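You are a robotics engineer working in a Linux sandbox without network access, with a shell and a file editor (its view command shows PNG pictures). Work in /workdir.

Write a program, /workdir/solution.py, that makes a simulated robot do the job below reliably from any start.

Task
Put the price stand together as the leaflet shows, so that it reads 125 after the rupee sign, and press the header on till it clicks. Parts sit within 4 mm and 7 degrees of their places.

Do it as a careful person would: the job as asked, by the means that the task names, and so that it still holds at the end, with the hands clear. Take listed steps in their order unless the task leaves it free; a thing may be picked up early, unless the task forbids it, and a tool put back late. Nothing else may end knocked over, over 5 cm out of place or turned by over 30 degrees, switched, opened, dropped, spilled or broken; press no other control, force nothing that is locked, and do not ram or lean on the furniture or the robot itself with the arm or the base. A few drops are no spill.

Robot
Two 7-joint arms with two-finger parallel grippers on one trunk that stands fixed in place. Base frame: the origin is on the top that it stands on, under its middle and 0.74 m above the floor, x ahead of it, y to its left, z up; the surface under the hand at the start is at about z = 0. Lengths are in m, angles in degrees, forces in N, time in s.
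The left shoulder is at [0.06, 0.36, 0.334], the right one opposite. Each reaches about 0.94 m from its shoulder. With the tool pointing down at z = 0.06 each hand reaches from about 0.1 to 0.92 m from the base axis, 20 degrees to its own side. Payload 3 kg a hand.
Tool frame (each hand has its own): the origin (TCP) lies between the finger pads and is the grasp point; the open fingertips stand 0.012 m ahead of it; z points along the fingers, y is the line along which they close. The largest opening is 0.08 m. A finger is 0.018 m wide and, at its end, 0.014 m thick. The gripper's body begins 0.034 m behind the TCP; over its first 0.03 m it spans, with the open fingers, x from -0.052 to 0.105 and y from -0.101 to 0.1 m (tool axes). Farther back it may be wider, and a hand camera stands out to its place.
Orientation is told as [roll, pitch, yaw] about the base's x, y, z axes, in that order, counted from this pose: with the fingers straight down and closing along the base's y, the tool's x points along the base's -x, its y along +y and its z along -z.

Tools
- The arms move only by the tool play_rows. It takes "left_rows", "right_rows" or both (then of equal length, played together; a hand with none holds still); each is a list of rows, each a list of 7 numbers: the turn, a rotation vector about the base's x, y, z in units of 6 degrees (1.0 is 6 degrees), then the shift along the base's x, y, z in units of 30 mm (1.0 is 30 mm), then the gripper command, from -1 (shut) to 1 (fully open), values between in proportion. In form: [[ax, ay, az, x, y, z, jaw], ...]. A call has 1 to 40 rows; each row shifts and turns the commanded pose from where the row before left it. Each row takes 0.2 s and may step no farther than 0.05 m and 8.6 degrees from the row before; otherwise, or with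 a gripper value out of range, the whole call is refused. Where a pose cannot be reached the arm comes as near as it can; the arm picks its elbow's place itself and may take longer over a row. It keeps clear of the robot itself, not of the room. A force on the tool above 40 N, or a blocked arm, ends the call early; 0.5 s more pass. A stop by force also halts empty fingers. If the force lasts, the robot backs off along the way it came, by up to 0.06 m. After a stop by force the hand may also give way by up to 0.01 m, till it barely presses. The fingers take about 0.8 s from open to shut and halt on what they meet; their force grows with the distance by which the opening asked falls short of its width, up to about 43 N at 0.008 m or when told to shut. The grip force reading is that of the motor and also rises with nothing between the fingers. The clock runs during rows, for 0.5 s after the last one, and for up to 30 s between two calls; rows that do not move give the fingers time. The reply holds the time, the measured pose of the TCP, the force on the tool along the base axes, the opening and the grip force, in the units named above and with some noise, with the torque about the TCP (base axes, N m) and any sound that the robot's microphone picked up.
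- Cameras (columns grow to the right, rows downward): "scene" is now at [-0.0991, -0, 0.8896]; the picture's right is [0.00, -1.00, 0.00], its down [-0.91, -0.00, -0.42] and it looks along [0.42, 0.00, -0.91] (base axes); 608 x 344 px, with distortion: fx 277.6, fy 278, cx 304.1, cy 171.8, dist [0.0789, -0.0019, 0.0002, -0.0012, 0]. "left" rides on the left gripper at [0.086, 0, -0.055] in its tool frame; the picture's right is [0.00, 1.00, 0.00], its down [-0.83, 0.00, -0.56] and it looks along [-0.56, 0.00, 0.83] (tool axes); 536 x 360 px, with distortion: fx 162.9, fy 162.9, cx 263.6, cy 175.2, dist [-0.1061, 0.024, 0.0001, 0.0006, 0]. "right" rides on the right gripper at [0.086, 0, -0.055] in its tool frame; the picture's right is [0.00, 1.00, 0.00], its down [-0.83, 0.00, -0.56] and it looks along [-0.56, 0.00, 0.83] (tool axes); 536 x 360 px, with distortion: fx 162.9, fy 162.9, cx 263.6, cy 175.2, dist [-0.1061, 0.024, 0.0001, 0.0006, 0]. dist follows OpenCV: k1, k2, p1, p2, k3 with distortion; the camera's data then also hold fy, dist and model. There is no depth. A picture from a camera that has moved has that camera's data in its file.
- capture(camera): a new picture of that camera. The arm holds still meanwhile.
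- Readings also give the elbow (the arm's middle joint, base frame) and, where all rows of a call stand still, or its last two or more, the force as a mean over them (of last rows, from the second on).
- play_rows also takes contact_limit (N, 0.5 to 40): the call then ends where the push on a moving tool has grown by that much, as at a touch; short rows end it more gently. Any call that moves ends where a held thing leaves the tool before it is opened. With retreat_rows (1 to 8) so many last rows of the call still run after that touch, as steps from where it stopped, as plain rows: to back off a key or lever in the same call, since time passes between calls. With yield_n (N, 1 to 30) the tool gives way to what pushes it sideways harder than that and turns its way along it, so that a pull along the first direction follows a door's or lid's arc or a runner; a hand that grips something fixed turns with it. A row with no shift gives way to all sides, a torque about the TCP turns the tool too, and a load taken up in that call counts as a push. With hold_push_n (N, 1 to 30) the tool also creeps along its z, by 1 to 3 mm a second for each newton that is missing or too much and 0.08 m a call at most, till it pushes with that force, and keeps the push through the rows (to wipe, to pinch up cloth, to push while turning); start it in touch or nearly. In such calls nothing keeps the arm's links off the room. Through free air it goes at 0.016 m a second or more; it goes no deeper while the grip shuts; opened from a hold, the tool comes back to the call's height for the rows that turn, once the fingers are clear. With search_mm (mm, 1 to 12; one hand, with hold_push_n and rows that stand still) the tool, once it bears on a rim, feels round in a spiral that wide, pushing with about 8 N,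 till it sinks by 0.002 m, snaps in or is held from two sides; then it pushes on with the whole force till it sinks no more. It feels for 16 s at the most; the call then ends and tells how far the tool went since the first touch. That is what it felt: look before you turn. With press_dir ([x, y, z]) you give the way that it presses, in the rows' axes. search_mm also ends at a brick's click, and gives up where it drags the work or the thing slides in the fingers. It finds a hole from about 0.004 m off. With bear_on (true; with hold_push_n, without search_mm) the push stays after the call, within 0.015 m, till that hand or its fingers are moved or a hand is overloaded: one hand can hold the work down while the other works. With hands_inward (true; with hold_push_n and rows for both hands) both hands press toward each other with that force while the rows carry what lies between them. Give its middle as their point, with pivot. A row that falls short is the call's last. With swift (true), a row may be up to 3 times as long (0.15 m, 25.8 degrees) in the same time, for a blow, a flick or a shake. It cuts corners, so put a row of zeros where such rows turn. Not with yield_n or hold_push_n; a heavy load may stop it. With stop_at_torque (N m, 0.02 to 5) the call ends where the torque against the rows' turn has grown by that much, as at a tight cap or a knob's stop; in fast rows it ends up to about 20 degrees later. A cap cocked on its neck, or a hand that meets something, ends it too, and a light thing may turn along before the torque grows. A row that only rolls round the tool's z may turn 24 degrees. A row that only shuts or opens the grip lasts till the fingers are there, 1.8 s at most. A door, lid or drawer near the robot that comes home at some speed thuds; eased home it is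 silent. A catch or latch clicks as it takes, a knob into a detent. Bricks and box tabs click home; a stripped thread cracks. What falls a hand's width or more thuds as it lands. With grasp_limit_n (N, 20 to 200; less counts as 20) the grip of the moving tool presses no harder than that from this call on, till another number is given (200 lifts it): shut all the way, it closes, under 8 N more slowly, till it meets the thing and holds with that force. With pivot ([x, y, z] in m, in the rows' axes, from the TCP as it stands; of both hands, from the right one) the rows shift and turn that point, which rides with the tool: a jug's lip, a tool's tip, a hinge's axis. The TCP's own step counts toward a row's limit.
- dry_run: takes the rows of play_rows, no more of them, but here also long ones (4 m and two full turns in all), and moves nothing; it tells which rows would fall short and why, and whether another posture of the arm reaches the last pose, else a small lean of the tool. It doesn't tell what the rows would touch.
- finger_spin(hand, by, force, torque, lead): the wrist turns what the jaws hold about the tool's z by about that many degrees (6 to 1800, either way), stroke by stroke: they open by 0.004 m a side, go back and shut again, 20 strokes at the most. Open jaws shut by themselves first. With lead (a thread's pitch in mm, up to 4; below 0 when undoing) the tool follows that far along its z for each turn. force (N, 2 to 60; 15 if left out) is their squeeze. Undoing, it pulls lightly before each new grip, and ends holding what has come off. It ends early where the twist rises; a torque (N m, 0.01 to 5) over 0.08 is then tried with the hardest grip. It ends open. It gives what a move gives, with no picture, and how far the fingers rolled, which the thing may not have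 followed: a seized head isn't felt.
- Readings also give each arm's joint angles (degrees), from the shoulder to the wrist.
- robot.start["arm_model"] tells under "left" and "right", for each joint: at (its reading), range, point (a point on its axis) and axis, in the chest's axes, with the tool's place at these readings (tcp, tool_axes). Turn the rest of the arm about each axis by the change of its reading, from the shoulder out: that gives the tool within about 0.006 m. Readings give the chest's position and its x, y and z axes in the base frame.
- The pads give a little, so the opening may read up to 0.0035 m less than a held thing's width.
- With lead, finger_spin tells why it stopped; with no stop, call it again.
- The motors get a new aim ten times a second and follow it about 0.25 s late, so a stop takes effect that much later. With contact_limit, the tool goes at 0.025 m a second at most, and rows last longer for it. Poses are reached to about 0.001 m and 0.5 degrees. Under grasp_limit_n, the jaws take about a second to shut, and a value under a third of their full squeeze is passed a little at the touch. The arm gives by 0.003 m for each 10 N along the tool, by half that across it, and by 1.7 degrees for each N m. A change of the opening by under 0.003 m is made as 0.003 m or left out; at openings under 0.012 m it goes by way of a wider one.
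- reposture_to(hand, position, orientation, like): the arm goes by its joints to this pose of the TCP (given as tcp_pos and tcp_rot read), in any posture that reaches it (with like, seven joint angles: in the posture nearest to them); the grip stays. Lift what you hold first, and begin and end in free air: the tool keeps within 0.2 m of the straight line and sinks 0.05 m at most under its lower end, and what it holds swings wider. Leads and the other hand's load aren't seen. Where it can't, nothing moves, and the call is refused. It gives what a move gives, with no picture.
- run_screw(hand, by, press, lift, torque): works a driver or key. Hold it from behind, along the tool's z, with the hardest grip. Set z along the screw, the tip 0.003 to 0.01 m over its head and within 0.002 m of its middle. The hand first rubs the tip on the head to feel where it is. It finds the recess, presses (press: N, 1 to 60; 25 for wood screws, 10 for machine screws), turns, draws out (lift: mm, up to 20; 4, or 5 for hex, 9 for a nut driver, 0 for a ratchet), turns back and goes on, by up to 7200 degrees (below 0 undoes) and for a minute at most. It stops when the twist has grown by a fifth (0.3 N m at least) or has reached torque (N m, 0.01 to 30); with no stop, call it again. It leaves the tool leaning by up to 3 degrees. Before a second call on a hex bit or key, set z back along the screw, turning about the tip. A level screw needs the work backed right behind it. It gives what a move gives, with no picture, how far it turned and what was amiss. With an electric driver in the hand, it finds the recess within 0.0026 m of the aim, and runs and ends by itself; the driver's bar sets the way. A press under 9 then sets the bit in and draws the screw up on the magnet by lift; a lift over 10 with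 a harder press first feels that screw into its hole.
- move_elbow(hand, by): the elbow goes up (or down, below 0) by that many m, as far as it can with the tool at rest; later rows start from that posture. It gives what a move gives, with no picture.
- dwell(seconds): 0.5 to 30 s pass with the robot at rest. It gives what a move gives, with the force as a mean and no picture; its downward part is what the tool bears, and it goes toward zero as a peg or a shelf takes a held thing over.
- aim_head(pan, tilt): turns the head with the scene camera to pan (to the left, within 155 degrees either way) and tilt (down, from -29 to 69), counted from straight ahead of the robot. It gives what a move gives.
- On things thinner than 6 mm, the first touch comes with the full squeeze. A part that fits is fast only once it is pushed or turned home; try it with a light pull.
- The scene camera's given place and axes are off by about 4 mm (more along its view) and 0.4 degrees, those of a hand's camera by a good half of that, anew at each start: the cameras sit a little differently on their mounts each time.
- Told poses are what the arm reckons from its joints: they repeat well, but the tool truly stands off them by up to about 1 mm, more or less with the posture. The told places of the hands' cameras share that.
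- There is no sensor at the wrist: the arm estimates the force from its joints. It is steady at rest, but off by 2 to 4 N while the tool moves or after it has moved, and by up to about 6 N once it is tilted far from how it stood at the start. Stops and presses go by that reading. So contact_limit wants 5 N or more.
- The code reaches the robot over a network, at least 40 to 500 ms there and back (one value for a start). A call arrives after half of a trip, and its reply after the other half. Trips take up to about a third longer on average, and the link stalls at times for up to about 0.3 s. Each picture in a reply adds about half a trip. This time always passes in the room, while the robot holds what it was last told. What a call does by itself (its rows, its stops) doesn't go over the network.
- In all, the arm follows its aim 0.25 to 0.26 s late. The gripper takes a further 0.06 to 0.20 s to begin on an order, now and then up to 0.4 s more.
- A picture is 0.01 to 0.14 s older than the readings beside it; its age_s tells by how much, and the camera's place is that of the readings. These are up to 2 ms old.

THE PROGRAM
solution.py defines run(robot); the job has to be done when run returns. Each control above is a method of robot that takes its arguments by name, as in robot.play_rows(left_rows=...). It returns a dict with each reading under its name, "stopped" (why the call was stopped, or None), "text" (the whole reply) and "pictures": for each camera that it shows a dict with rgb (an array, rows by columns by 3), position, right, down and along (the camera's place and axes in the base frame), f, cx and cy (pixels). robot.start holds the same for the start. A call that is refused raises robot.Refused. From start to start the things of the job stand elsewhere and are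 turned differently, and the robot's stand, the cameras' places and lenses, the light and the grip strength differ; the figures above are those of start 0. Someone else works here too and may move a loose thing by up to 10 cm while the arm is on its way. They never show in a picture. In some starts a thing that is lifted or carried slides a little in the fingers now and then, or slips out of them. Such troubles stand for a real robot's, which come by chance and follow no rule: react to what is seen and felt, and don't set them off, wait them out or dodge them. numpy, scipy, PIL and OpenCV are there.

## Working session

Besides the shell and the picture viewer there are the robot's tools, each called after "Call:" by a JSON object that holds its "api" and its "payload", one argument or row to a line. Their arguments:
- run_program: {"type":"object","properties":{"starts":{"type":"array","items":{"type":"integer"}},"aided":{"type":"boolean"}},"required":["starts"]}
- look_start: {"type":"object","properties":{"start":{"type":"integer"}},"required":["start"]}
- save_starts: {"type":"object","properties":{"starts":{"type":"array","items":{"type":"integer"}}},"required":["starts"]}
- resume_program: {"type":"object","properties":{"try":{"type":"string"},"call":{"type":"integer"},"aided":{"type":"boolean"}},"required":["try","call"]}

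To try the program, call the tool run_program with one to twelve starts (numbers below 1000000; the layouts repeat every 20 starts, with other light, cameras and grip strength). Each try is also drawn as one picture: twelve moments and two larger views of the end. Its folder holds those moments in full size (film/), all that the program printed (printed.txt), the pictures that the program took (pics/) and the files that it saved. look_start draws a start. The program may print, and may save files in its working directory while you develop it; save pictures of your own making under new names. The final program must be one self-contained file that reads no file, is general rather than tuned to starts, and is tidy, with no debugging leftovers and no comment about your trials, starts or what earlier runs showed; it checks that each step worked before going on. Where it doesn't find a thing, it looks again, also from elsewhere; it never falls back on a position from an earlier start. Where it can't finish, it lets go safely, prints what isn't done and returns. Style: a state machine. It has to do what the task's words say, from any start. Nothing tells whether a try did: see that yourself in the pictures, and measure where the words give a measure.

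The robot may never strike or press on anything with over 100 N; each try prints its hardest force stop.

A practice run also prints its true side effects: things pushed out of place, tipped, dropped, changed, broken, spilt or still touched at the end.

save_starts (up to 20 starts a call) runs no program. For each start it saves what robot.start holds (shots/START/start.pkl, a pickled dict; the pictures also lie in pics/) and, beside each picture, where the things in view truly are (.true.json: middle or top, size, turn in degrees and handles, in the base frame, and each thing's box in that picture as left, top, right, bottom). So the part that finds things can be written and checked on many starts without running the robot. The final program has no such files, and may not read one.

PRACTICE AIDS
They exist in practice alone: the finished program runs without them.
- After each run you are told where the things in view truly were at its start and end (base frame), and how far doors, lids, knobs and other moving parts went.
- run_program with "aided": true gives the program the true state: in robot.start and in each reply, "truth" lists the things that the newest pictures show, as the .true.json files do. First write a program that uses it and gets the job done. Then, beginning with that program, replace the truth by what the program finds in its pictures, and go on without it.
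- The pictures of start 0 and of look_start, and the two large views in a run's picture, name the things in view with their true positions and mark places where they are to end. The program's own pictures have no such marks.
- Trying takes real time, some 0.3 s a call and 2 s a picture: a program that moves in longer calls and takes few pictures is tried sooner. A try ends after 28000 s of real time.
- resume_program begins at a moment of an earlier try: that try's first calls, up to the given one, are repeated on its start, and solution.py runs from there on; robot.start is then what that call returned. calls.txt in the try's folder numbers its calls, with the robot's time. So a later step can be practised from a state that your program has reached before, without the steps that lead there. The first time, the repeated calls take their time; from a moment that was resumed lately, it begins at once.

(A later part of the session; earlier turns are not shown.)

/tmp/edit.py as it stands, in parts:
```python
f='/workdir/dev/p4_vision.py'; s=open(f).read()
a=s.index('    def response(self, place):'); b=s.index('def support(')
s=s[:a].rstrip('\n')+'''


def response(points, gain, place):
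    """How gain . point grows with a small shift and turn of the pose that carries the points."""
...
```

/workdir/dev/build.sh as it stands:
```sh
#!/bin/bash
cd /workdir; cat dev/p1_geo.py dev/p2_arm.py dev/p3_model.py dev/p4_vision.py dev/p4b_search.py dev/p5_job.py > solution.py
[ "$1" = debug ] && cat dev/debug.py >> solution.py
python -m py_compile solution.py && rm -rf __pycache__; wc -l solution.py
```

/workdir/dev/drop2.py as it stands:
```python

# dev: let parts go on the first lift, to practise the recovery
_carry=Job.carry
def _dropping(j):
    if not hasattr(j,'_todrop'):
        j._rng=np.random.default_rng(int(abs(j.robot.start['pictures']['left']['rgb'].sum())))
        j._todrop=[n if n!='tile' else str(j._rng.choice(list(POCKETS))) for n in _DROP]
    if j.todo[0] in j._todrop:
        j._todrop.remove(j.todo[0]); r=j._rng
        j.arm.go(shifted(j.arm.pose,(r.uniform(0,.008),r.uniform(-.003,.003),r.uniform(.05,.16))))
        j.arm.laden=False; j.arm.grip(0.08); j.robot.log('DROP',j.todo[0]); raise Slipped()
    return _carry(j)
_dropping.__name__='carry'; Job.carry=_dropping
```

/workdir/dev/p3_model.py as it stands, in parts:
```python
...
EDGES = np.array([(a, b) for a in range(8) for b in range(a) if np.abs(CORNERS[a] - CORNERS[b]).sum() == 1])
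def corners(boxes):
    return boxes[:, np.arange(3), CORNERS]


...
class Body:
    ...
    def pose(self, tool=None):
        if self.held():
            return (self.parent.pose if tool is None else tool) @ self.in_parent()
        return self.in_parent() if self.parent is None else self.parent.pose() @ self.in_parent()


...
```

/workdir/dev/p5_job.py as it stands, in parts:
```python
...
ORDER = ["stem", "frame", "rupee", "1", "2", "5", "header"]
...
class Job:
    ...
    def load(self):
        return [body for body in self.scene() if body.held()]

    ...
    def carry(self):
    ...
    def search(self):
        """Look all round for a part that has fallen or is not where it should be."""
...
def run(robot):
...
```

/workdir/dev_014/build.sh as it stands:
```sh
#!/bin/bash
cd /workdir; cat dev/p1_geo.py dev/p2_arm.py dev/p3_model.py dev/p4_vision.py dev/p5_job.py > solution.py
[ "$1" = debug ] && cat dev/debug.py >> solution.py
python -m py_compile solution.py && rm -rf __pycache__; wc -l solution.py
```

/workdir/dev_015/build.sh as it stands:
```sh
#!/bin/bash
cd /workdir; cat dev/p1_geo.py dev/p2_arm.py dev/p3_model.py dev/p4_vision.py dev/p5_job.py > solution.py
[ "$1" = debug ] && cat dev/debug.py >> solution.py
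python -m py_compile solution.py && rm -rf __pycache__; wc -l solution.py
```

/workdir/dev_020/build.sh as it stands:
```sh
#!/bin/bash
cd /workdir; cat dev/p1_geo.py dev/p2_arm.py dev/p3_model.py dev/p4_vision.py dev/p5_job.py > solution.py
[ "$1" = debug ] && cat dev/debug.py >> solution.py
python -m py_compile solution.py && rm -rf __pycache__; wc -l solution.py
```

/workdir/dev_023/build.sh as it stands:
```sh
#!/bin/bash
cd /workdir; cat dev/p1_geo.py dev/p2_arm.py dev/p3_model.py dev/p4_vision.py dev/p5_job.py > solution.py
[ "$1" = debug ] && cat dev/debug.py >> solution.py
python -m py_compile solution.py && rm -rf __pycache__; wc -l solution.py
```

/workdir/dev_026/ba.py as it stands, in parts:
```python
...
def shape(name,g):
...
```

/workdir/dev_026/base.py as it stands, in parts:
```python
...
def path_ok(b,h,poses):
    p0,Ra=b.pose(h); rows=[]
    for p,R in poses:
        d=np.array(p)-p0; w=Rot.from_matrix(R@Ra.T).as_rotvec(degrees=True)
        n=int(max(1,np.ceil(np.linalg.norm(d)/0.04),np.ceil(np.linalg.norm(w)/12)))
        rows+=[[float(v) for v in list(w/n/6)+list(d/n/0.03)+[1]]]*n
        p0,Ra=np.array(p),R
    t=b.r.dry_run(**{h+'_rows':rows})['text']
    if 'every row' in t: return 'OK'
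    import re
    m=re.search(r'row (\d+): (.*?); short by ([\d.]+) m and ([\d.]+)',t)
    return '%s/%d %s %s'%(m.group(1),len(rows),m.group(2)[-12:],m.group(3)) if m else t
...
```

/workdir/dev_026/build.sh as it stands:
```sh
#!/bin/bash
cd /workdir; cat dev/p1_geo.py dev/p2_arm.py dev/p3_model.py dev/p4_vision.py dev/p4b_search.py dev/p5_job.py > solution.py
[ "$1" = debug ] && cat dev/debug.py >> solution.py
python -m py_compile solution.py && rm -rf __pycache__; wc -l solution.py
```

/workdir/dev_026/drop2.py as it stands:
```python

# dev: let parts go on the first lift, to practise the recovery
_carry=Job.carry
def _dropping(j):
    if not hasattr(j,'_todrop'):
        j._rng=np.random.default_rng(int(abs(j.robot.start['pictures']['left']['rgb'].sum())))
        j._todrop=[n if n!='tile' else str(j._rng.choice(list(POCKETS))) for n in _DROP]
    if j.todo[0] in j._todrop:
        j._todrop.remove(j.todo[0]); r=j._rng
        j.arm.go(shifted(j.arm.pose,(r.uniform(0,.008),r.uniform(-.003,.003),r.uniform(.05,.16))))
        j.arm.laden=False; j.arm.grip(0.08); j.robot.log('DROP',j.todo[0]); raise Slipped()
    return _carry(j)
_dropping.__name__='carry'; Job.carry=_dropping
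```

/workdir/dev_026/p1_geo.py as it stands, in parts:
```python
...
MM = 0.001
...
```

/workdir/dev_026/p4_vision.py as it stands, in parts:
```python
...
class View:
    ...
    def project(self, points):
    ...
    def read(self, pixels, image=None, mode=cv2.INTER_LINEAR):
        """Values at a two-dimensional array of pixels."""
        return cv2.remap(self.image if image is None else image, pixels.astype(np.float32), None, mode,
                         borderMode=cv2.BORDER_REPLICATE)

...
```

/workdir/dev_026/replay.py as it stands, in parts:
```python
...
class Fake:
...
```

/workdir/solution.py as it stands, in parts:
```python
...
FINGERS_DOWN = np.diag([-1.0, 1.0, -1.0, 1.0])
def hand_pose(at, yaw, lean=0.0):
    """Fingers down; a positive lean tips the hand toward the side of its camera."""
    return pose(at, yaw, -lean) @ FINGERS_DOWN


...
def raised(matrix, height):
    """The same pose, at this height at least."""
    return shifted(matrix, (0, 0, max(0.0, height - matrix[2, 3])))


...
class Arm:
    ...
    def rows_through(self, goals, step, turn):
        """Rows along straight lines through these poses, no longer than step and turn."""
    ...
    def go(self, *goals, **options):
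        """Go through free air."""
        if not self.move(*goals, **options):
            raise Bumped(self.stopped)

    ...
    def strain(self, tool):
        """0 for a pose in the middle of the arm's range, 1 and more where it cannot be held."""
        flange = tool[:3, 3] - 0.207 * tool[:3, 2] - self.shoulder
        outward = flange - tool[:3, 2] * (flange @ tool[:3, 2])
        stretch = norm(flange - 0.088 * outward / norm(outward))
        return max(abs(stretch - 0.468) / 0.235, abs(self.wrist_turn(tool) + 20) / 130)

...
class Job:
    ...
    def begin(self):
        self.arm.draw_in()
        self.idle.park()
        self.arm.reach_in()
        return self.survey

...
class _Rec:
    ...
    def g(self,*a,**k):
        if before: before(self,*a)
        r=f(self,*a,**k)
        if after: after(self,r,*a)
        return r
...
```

```bash
cd /workdir && cat > dev/rib.py <<'E'
import sys; __name__='m'; sys.argv=['x']
exec(open('/workdir/dev/replay.py').read())
os.chdir('/tmp')
RIB=eval(os.environ['RIB'])
out=[]
def draw(job,views):
    P=job.board.pose()
    for v in views:
        im=np.clip(v.image*170,0,255).astype(np.uint8)[:,:,::-1]; S=4
        im=cv2.resize(im,None,fx=S,fy=S,interpolation=cv2.INTER_CUBIC)
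        B=np.array(RIB,float).reshape(-1,3,2)*MM
        for e in corners(B)[:,EDGES].reshape(-1,2,3):
            pts=carry(P,e[0]+np.linspace(0,1,12)[:,None]*(e[1]-e[0])); px=(v.project(pts)+.5)*S
            cv2.polylines(im,[px.astype(np.int32)],False,(0,255,0),1,cv2.LINE_AA)
        c=((v.project(carry(P,[[0.02,0,0.03]]))[0]+.5)*S).astype(int); c=np.clip(c,(400,350),(im.shape[1]-400,im.shape[0]-350))
        out.append(im[c[1]-350:c[1]+350,c[0]-400:c[0]+400][::-1,::-1])
def hook(job,roots):
    if job.board in roots and any(f.name=='search' for f in traceback.extract_stack()) and job.todo[0]==os.environ['PART']:
        draw(job,job.views[1:5]); raise Done
_HOOK=hook
F=Fake(os.environ['RUN'])
ORDER[:]=['stem','frame','header']
exec("_DROP='stem frame header'.split()\n"+open('/workdir/dev/drop2.py').read())
try: run(F)
except Done: pass
cv2.imwrite('/tmp/a.png',np.vstack([np.hstack(out[:2]),np.hstack(out[2:4])]))
E
RUN=029_start152 PART=frame RIB='[(-12.7,-7.7,-85,85,18,38),(55,74.6,-9.8,9.8,18,36)]' python dev/rib.py; tail -3 /tmp/log.txt
```

```text
206  298.7 SEARCH ['frame'] r  
225  318.1   track True 6 parts  s0.93  T[-0.5  1.  -8.1]/-0.3/t0
225  318.1 END cpu 22
```

View /tmp/a.png

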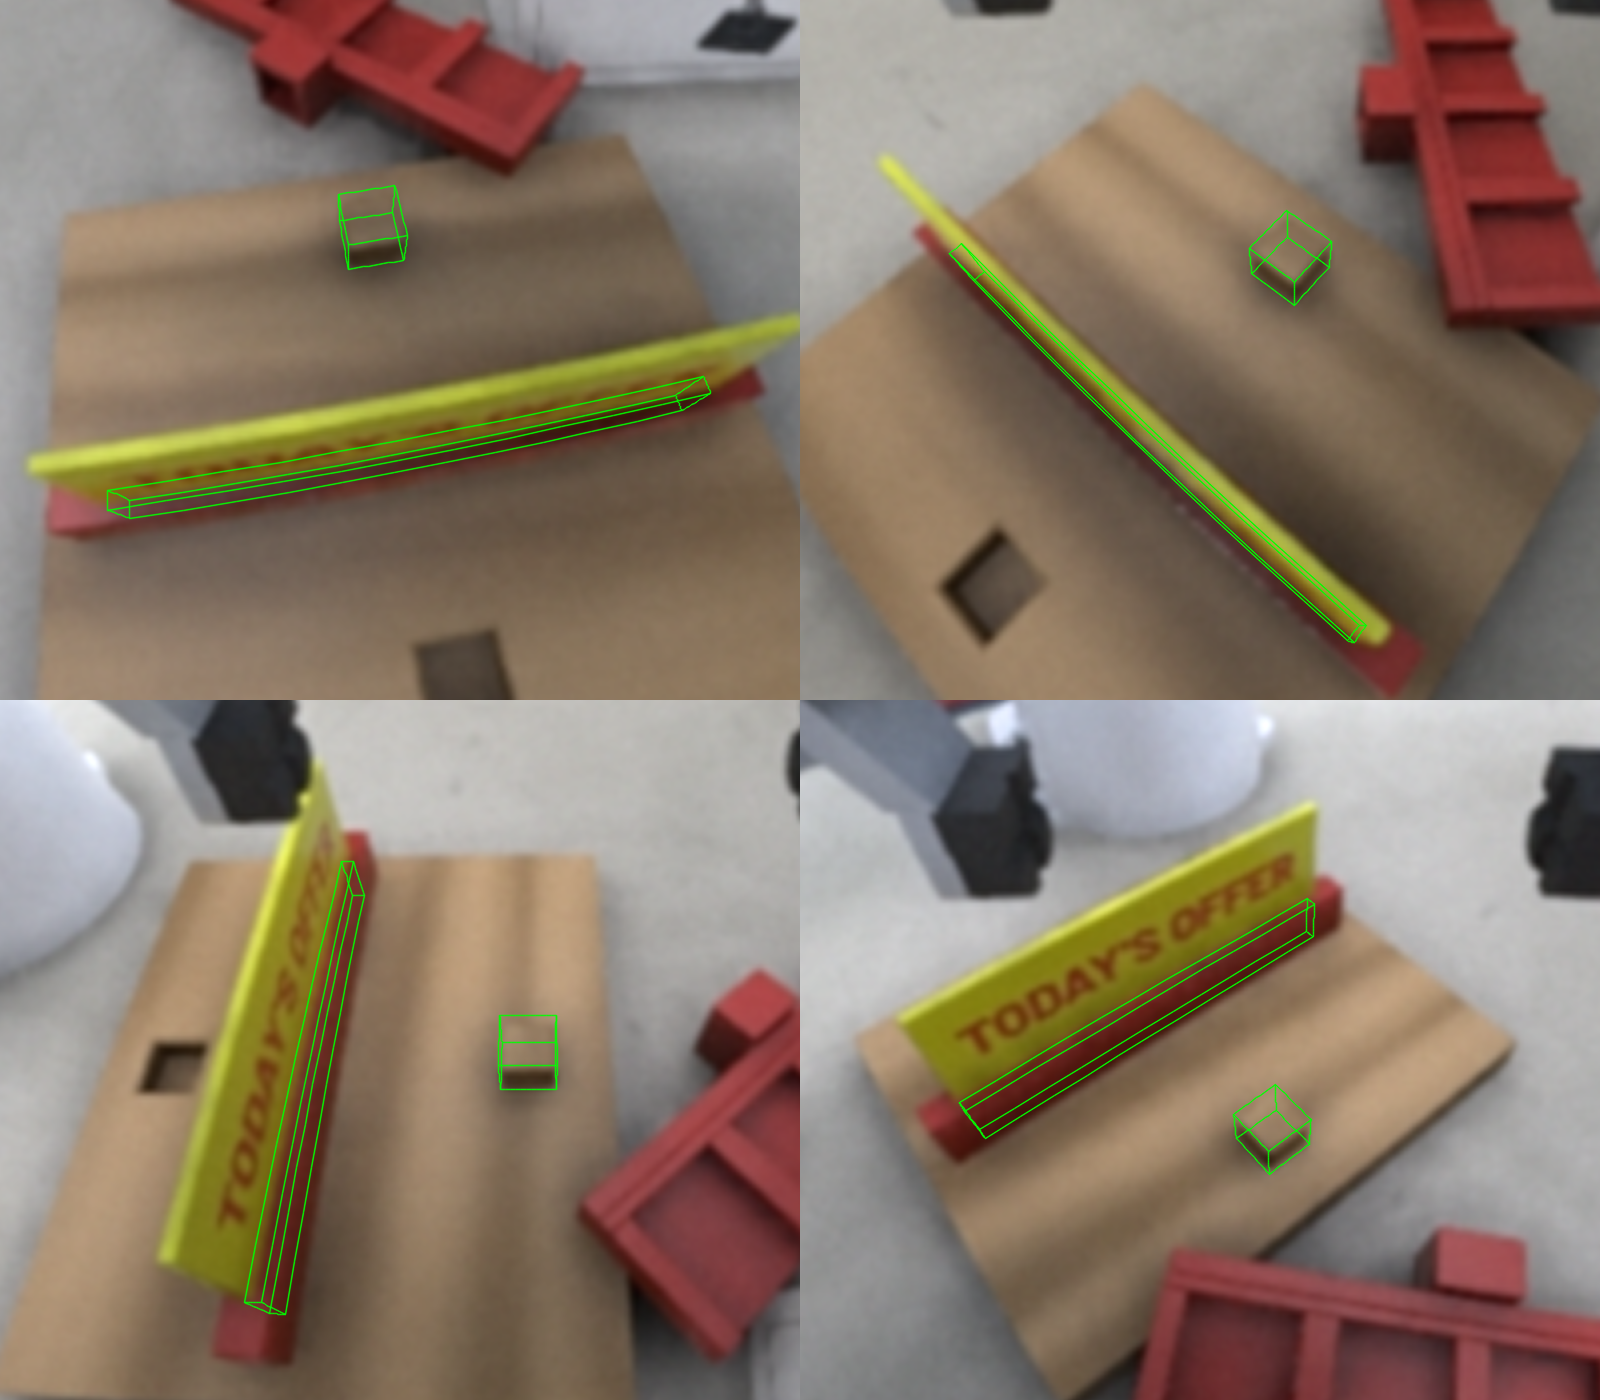

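```bash
cd /workdir && RUN=029_start152 PART=header RIB='[(-12.7,-7.7,-85,85,18,34),(55,74.6,-9.8,9.8,18,34)]' python dev/rib.py; tail -3 /tmp/log.txt; python - <<'E'
import cv2
im=cv2.imread('/tmp/a.png'); cv2.imwrite('/tmp/a.png',cv2.resize(im,None,fx=.75,fy=.75,interpolation=cv2.INTER_AREA))
import json,glob
f=glob.glob('/workdir/shots/0/*.true.json')+glob.glob('/workdir/shots/0/pics/*.true.json')
t=json.load(open(f[0])); t=t['things'] if isinstance(t,dict) else t
for x in t:
    if 'holder' in x['name'] or 'header' in x['name']: print(x)
E
```

```text
315  488.6 SEARCH ['header'] r  
334  508.2   track True 6 parts  s0.89  T[-0.5  0.  -7.9]/0.5/t0
334  508.2 END cpu 50
{'name': 'offer header', 'centre': [0.271, 0.276, 0.053], 'size': [0.198, 0.014, 0.07], 'yaw': -83.0, 'tilt': 0, 'foot_top_z': [0.018, 0.088], 'box': [190, 169, 253, 185]}
{'name': 'parts holder', 'centre': [0.281, 0.277, 0.017], 'size': [0.22, 0.19, 0.033], 'yaw': -83.0, 'tilt': 0, 'foot_top_z': [0.0, 0.033], 'box': [189, 150, 258, 210]}
{'name': 'tile holder', 'centre': [0.269, -0.219, 0.02], 'size': [0.2, 0.14, 0.039], 'yaw': -102.0, 'tilt': 0, 'foot_top_z': [0.0, 0.039], 'box': [335, 155, 401, 208]}
```

View /tmp/a.png

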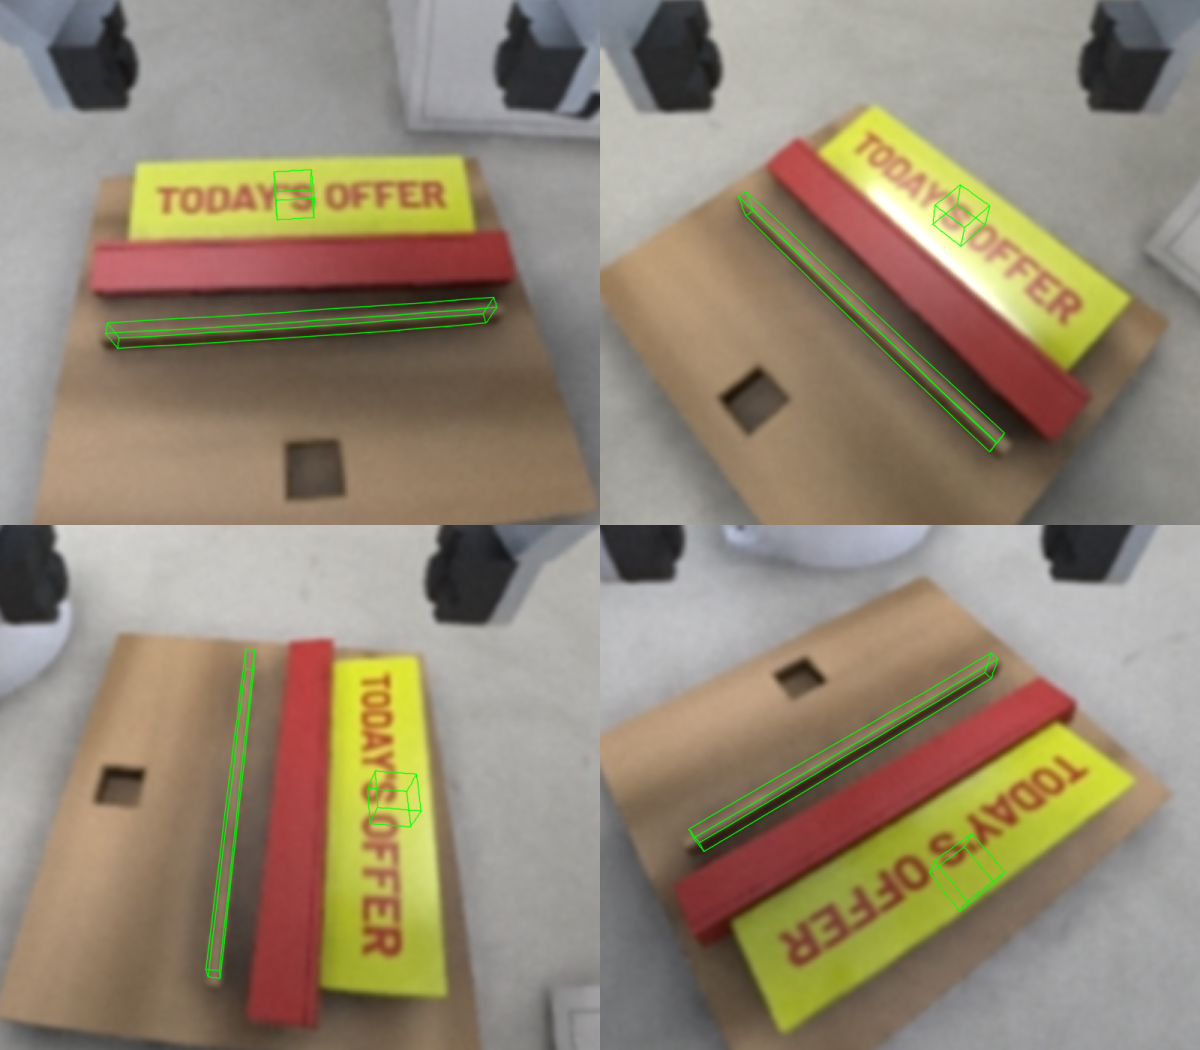

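```bash
cd /workdir && grep -E 'DROP|DRAG|TAKE|LAY|found|plan|hold |dry|!!|ways|SWAP' runs/029_start140/log.txt | sed 's/  */ /g' | cut -c1-130 | head -75 | awk '{k=$0; sub(/^[0-9]+ [0-9.]+ /,"",k); print $1,k}' | sed 's/the arm would//; s/short by//' ; cat dev/kin.py | head -40
```

```text
20  20 40.3 SWAP_ARMS ['stem'] l 
36  36 74.3 plan r stem c0.5 [ 0. 0. 73.] y90 l0 90>90
49  49 95.9 !! play_rows {} heard: thud
49  49 95.9 DROP stem
69  69 124.9 found q0.87 [171.5 285.6 23.3] tilt 107 up1 truth ([0.17, 0.285, 0.023], 108)
70  70 124.9 dry (row 3:  meet the other arm;  0.001 m and 3.0 degrees
71  71 124.9 dry (row 3:  meet the other arm;  0.001 m and 3.0 degrees
72  72 124.9 dry (row 5:  meet the other arm;  0.007 m and 0.0 degrees
73  73 124.9 dry (row 5:  meet the other arm;  0.02 m and 0.0 degrees
74  74 124.9 dry (row 3:  meet the other arm;  0.002 m and 4.0 degrees
75  75 124.9 dry (row 3:  meet the other arm;  0.002 m and 4.0 degrees
76  76 124.9 dry (row 8:  meet the other arm;  0.071 m and 0.0 degrees
77  77 124.9 dry (row 7:  meet the other arm;  0.004 m and 0.0 degrees
78  78 124.9 dry (row 8:  meet the other arm;  0.076 m and 0.0 degrees
79  79 124.9 dry (row 8:  meet the other arm;  0.09 m and 0.0 degrees
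80  80 124.9 dry (row 8:  meet the other arm;  0.105 m and 0.0 degrees
81  81 124.9 dry (row 8:  meet the other arm;  0.052 m and 0.0 degrees
82  82 124.9 dry (row 8:  meet the other arm;  0.079 m and 0.0 degrees
83  83 124.9 dry (row 3:  meet the other arm;  0.002 m and 4.0 degrees
83  83 124.9 plan r stem None
83  83 124.9 DRAG ['stem'] r 
83  83 124.9 ways [[0, -43]]
84  84 124.9 dry (row 19:  meet the other arm;  0.035 m and 0.0 degrees; no clear post
85  85 124.9 dry (row 20:  meet the robot's body;  0.039 m and 0.0 degrees
86  86 124.9 dry (row 4:  meet the other arm;  0.005 m and 11.0 degrees; no clear post
87  87 124.9 dry (row 17:  meet the robot's body;  0.035 m and 0.0 degrees; no clear p
88  88 124.9 dry (row 15:  meet the other arm;  0.049 m and 0.0 degrees; no clear post
89  89 124.9 dry (row 14:  meet the robot's body;  0.003 m and 0.0 degrees; no clear p
90  90 124.9 dry (row 17:  meet the other arm;  0.033 m and 0.0 degrees; no clear post
91  91 124.9 dry (row 3:  meet the other arm;  0.045 m and 2.0 degrees; no clear postu
92  92 124.9 dry (row 7:  meet the other arm;  0.042 m and 0.0 degrees; no clear postu
93  93 124.9 dry (row 17:  meet the robot's body;  0.042 m and 0.0 degrees; no clear p
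94  94 124.9 dry (row 17:  meet the other arm;  0.008 m and 0.0 degrees; no clear post
95  95 124.9 dry (row 7:  meet the other arm;  0.019 m and 0.0 degrees; no clear postu
96  96 124.9 dry (row 15:  meet the other arm;  0.002 m and 15.0 degrees; no clear pos
97  97 124.9 dry (row 3:  meet the other arm;  0.003 m and 14.0 degrees; no clear post
98  98 124.9 dry (row 5:  meet the other arm;  0.007 m and 14.0 degrees; no clear post
99  99 124.9 dry (row 3:  meet the other arm;  0.0 m and 4.0 degrees; no clear posture
99  99 124.9 SWAP_ARMS ['stem'] r 
114 DRAG ['stem'] l 
114 ways [[0, -43]]
114 SWAP_ARMS ['stem'] l 
129 DRAG ['stem'] r 
129 ways [[0, -43]]
130 dry (row 17:  meet the other arm;  0.038 m and 0.0 degrees; no clear post
131 dry (row 18:  meet the robot's body;  0.039 m and 0.0 degrees
132 dry (row 4:  meet the other arm;  0.018 m and 2.0 degrees; no clear postu
133 dry (row 14:  meet the robot's body;  0.035 m and 0.0 degrees; no clear p
134 dry (row 12:  meet the other arm;  0.048 m and 0.0 degrees; no clear post
135 dry (row 12:  meet the other arm;  0.05 m and 0.0 degrees; no clear postu
136 dry (row 15:  meet the other arm;  0.039 m and 0.0 degrees; no clear post
137 dry (row 4:  meet the other arm;  0.004 m and 1.0 degrees; no clear postu
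138 dry (row 10:  meet the other arm;  0.041 m and 0.0 degrees; no clear post
139 dry (row 14:  meet the robot's body;  0.042 m and 0.0 degrees; no clear p
140 dry (row 13:  meet the other arm;  0.006 m and 0.0 degrees; no clear post
141 dry (row 9:  meet the other arm;  0.017 m and 0.0 degrees; no clear postu
142 dry (row 12:  meet the other arm;  0.009 m and 10.0 degrees; no clear pos
143 dry (row 3:  meet the other arm;  0.031 m and 9.0 degrees; no clear postu
144 dry (row 4:  meet the other arm;  0.029 m and 8.0 degrees; no clear postu
145 dry (row 3:  meet the other arm;  0.005 m and 1.0 degrees; no clear postu
145 SWAP_ARMS ['stem'] r 
160 DRAG ['stem'] l 
160 ways [[0, -43]]
160 SWAP_ARMS ['stem'] l 
175 DRAG ['stem'] r 
175 ways [[0, -43]]
176 dry (row 17:  meet the other arm;  0.04 m and 0.0 degrees; no clear postu
177 dry (row 18:  meet the robot's body;  0.039 m and 0.0 degrees
178 dry (row 4:  meet the other arm;  0.02 m and 2.0 degrees; no clear postur
179 dry (row 14:  meet the robot's body;  0.035 m and 0.0 degrees; no clear p
180 dry (row 12:  meet the other arm;  0.048 m and 0.0 degrees; no clear post
181 dry (row 12:  meet the other arm;  0.049 m and 0.0 degrees; no clear post
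182 dry (row 15:  meet the other arm;  0.037 m and 0.0 degrees; no clear post
183 dry (row 4:  meet the other arm;  0.004 m and 1.0 degrees; no clear postu
184 dry (row 10:  meet the other arm;  0.041 m and 0.0 degrees; no clear post
import numpy as np
from scipy.spatial.transform import Rotation as Rot
def rodr(a,t):
    K=np.array([[0,-a[2],a[1]],[a[2],0,-a[0]],[-a[1],a[0],0]])
    return np.eye(3)+np.sin(t)*K+(1-np.cos(t))*K@K
class Arm:
    def __init__(s,start,h):
        m=start['arm_model'][h]
        C=np.array(start['chest axes']).T; c=np.array(start['chest position'])
        s.at=np.array(m['at']); s.rng=np.array(m['range'])
        s.P=np.array(m['point'])@C.T+c; s.A=np.array(m['axis'])@C.T; s.A/=np.linalg.norm(s.A,axis=1)[:,None]
        s.tcp=C@np.array(m['tcp'])+c; s.T=Rot.from_matrix(C@np.array(m['tool_axes']).T).as_matrix()
    def fk(s,q):
        R=np.eye(3);t=np.zeros(3);P=[];A=[]
        for i in range(7):
            p=R@s.P[i]+t; a=R@s.A[i]; P.append(p);A.append(a)
            Q=rodr(a,np.radians(q[i]-s.at[i])); R=Q@R; t=Q@(t-p)+p
        return R@s.tcp+t,R@s.T,np.array(P),np.array(A)
    def ik(s,p,R,q,it=80,margin=2):
        q=np.array(q,float)
        for k in range(it):
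            x,X,P,A=s.fk(q)
            e=np.r_[p-x,0.3*Rot.from_matrix(R@X.T).as_rotvec()]
            if np.linalg.norm(e)<2e-4: return q,True
            J=np.vstack([np.cross(A,x-P).T,0.3*A.T])
            for _ in range(2):
                d=J.T@np.linalg.solve(J@J.T+1e-4*np.eye(6),e)
                bad=((q<=s.rng[:,0]+margin+1e-6)&(d<0))|((q>=s.rng[:,1]-margin-1e-6)&(d>0))
                if not bad.any(): break
                J[:,bad]=0
            d=np.degrees(d); d*=min(1,15/max(1e-9,np.abs(d).max()))
            q=np.clip(q+d,s.rng[:,0]+margin,s.rng[:,1]-margin)
        return q,False
```

View /workdir/runs/029_start140/film.png

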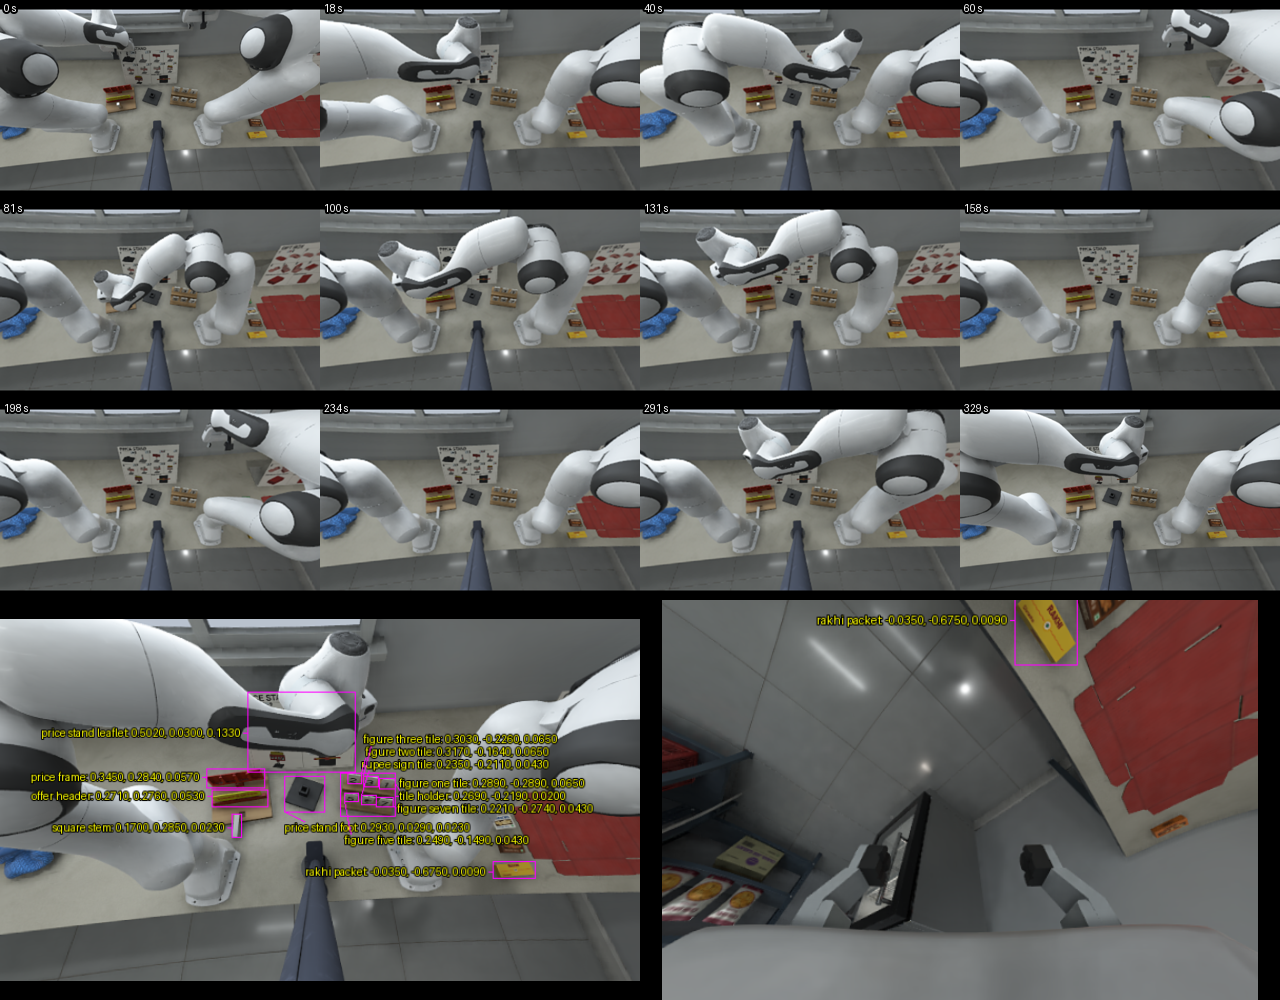

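```bash
cd /workdir && cat > dev/survey_dry.py <<'E'

def run(robot):
    j=Job(robot); j.arm,j.idle=j.idle,j.arm
    j.begin(); a=j.arm; out=[]
    a.go(hand_pose((0.33,0.12,0.30),90))
    for at in ((0.17,0.285,0.03),(0.20,0.33,0.03),(0.15,0.20,0.02),(0.29,0.345,0.04)):
        for yaw in range(0,360,30):
            for lean,roll in [(l,0) for l in (-45,-30,-15,0,15,30,45)]+[(0,-30),(0,30)]:
                T=pose(at,yaw,-lean,roll)@FINGERS_DOWN
                if a.strain(T)>1.0: continue
                ab=T@pose((0,0,-0.05)); g=raised(ab,0.3); g[0,3]=max(g[0,3],0.32)
                rows=a.rows_through([g,ab,T],0.05,15.0)
                try: t=robot.dry_run(right_rows=rows)['text']
                except robot.Refused as e: t='REF '+str(e)
                out.append((at,yaw,lean,roll,len(rows),len(a.rows_through([g],0.05,15.)),t))
    import pickle; pickle.dump(out,open('dry.pkl','wb'))
E
dev/build.sh >/dev/null; cat dev/survey_dry.py >> solution.py
```

```text
(no output)
```

Call:
{"api": "run_program", "payload": {
  "starts": [140],
  "aided": true
}}

```text
start 140: the program ran to its end; ended at 131 s after 273 calls; force stops 0; side effects: none; picture: runs/031_start140/film.png
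truly, at the start (base frame, m): price stand foot middle [0.293, 0.029, 0.023], turned -23.0 degrees; square stem middle [0.213, 0.269, 0.049], turned -83.0 degrees; price frame middle [0.345, 0.285, 0.057], turned -83.0 degrees; rupee sign tile middle [0.235, -0.211, 0.043], turned -102.0 degrees; figure one tile middle [0.289, -0.289, 0.065], turned -102.0 degrees; figure two tile middle [0.317, -0.164, 0.065], turned -102.0 degrees; figure five tile middle [0.249, -0.149, 0.043], turned -102.0 degrees; offer header middle [0.271, 0.276, 0.053], turned -83.0 degrees; price stand leaflet middle [0.502, 0.03, 0.133], turned -90.0 degrees; parts holder middle [0.281, 0.277, 0.017], turned -83.0 degrees; figure three tile middle [0.303, -0.226, 0.065], turned -102.0 degrees
truly, at the end (base frame, m): price stand foot middle [0.293, 0.029, 0.023], turned -23.0 degrees; square stem middle [0.213, 0.269, 0.049], turned -83.0 degrees; price frame middle [0.345, 0.285, 0.057], turned -83.0 degrees; rupee sign tile middle [0.235, -0.211, 0.043], turned -102.0 degrees; figure one tile middle [0.289, -0.289, 0.065], turned -102.0 degrees; figure two tile middle [0.317, -0.164, 0.065], turned -102.0 degrees; figure five tile middle [0.249, -0.149, 0.043], turned -102.0 degrees; offer header middle [0.271, 0.276, 0.053], turned -83.0 degrees; price stand leaflet middle [0.502, 0.03, 0.133], turned -90.0 degrees; parts holder middle [0.281, 0.277, 0.017], turned -83.0 degrees; figure three tile middle [0.303, -0.226, 0.065], turned -102.0 degrees; tile holder middle [0.269, -0.219, 0.02], turned -102.0 degrees
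```

```bash
cd /workdir && cat > dev/showdry.py <<'E'
import pickle,re,sys
out=pickle.load(open(f'/workdir/runs/{sys.argv[1]}/dry.pkl','rb'))
cols=list(dict.fromkeys((o[2],o[3]) for o in out)); cols.sort(key=lambda c:(c[1]!=0,c))
for at in dict.fromkeys(o[0] for o in out):
    print(at); print('    ',' '.join('%7s'%('%d/%d'%c) for c in cols))
    for yaw in range(0,360,30):
        row={(o[2],o[3]):o for o in out if o[0]==at and o[1]==yaw}
        if not row: continue
        s=[]
        for c in cols:
            o=row.get(c)
            if not o: s.append('.'); continue
            t=o[-1]
            if 'every row' in t: s.append('OK'); continue
            m=re.search(r'\(row (\d+): (.*?); short by ([\d.]+)',t)
            if not m: s.append('?'); continue
            r=int(m[1]); k='A' if 'other arm' in m[2] else 'B' if 'body' in m[2] else 'J'
            s.append('%s%s%s'%(k,'g' if r<=o[5] else str(o[4]-r),'' if 'no clear' in t else '+' if 'another' in t else '~'))
        print('%4d'%yaw,' '.join('%7s'%x for x in s))
E
python dev/showdry.py 031_start140; python - <<'E'
import pickle
out=pickle.load(open('/workdir/runs/031_start140/dry.pkl','rb'))
for o in out[3:60:14]: print(o[-1][:420])
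E
```

```text
(0.17, 0.285, 0.03)
       -45/0   -30/0   -15/0     0/0    15/0    30/0    45/0   0/-30    0/30
   0      B0      B1      B1      A2      A4      A7      Ag      Jg      B2
  30      Jg      Jg      B3      B2      A3      A4      A4      Ag      B1
  60       .      Jg      A2      A2      A2      B2      B3      Ag      B1
  90       .      Jg      A3      B2      B2      B2      B0      A7      B2
 120       .      Ag      A4      B1      B1      OK      OK      B3      Jg
 150      Ag      Ag      A5      B1      B1      OK      OK      B1      Jg
 180      Ag      Ag      A4      B1      B1      OK      OK      B2      Jg
 210      A4      A4      A3      B3      B3      Jg      Jg      B2      Ag
(0.2, 0.33, 0.03)
       -45/0   -30/0   -15/0     0/0    15/0    30/0    45/0   0/-30    0/30
   0     Jg+      B1      B1      A2      A4      Ag      Ag       .      B2
  30       .      Jg      Jg      A1      A5      A6      A7       .      B1
  60       .       .      Jg      A5      A2      A2      B3      Ag      B0
  90       .       .      Jg      A2      B2      B3      B2      Ag      B1
 120       .       .      Ag      B2      B1      B0      B0      B3      Jg
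 150      Ag      Ag      A7      A1      B0      OK      OK      B3       .
 180      Ag      Ag      A4      A1      B0      OK     Jg+      B1       .
 210      A6      A6      A6      A2      B0     Jg+       .      B1       .
 330      OK      B1      B2      A2      Ag      Ag      Ag       .      A4
(0.15, 0.2, 0.02)
       -45/0   -30/0   -15/0     0/0    15/0    30/0    45/0   0/-30    0/30
   0      OK      OK      OK      B1      B2      B2      A5      A3      OK
  30      B1      B2      B2      B2      B3      B3      B1      A5      OK
  60      Jg      B2      B2      B1      OK      OK      OK      A6      OK
  90      Jg      A4      OK      OK      OK      OK      OK     A3+      OK
 120      Ag      A5      A1      OK      OK      OK      OK      OK      OK
 150      Ag      A7      A1      OK      OK      OK      OK      OK      OK
 180      A5      A2      B2      B1      OK      OK      OK      OK      A3
 210      B0      B3      B3      B3      B2      B2      B1      OK      A6
(0.29, 0.345, 0.04)
       -45/0   -30/0   -15/0     0/0    15/0    30/0    45/0   0/-30    0/30
   0       .     Jg+      OK      OK     A1+      Ag      Ag       .      OK
  30       .       .     Jg+      OK      OK      OK      A6       .      OK
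  60       .       .       .      OK      OK      OK     B2+      Ag      OK
  90       .       .       .      OK      OK      OK      OK      Ag     Jg+
 120       .       .     Ag+      OK      OK      OK      OK      OK       .
 150       .      Ag     Ag+      OK      OK      OK      OK      OK       .
 180      Ag     Ag+     A1+      OK      OK     Jg+       .      OK       .
 210      B2      OK      OK      OK     Jg+       .       .      OK       .
 330      OK      OK      OK      OK     Ag+      Ag       .       .     B2+
right hand would fall short: row 11, 12, 13 (row 11: the arm would meet the other arm; short by 0.024 m and 0.0 degrees; no clear posture reaches the last pose from here)
right hand would fall short: row 11, 12 (row 11: the arm would meet the robot's body; short by 0.01 m and 0.0 degrees; no clear posture reaches the last pose from here)
right hand would fall short: row 10 (row 10: the arm would meet the robot's body; short by 0.04 m and 0.0 degrees; no clear posture reaches the last pose from here)
right hand would fall short: row 11, 12 (row 11: the arm would meet the robot's body; short by 0.035 m and 0.0 degrees; no clear posture reaches the last pose from here; it does with the tool turned by [15.0, 26.0, 0.0] degrees about the base axes)
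right hand would fall short: row 6, 7, 8, 9, 10, 11, 12, 13, 14, 15 (row 6: the arm is stretched; short by 0.007 m and 3.0 degrees; no clear posture reaches the last pose from here)
```

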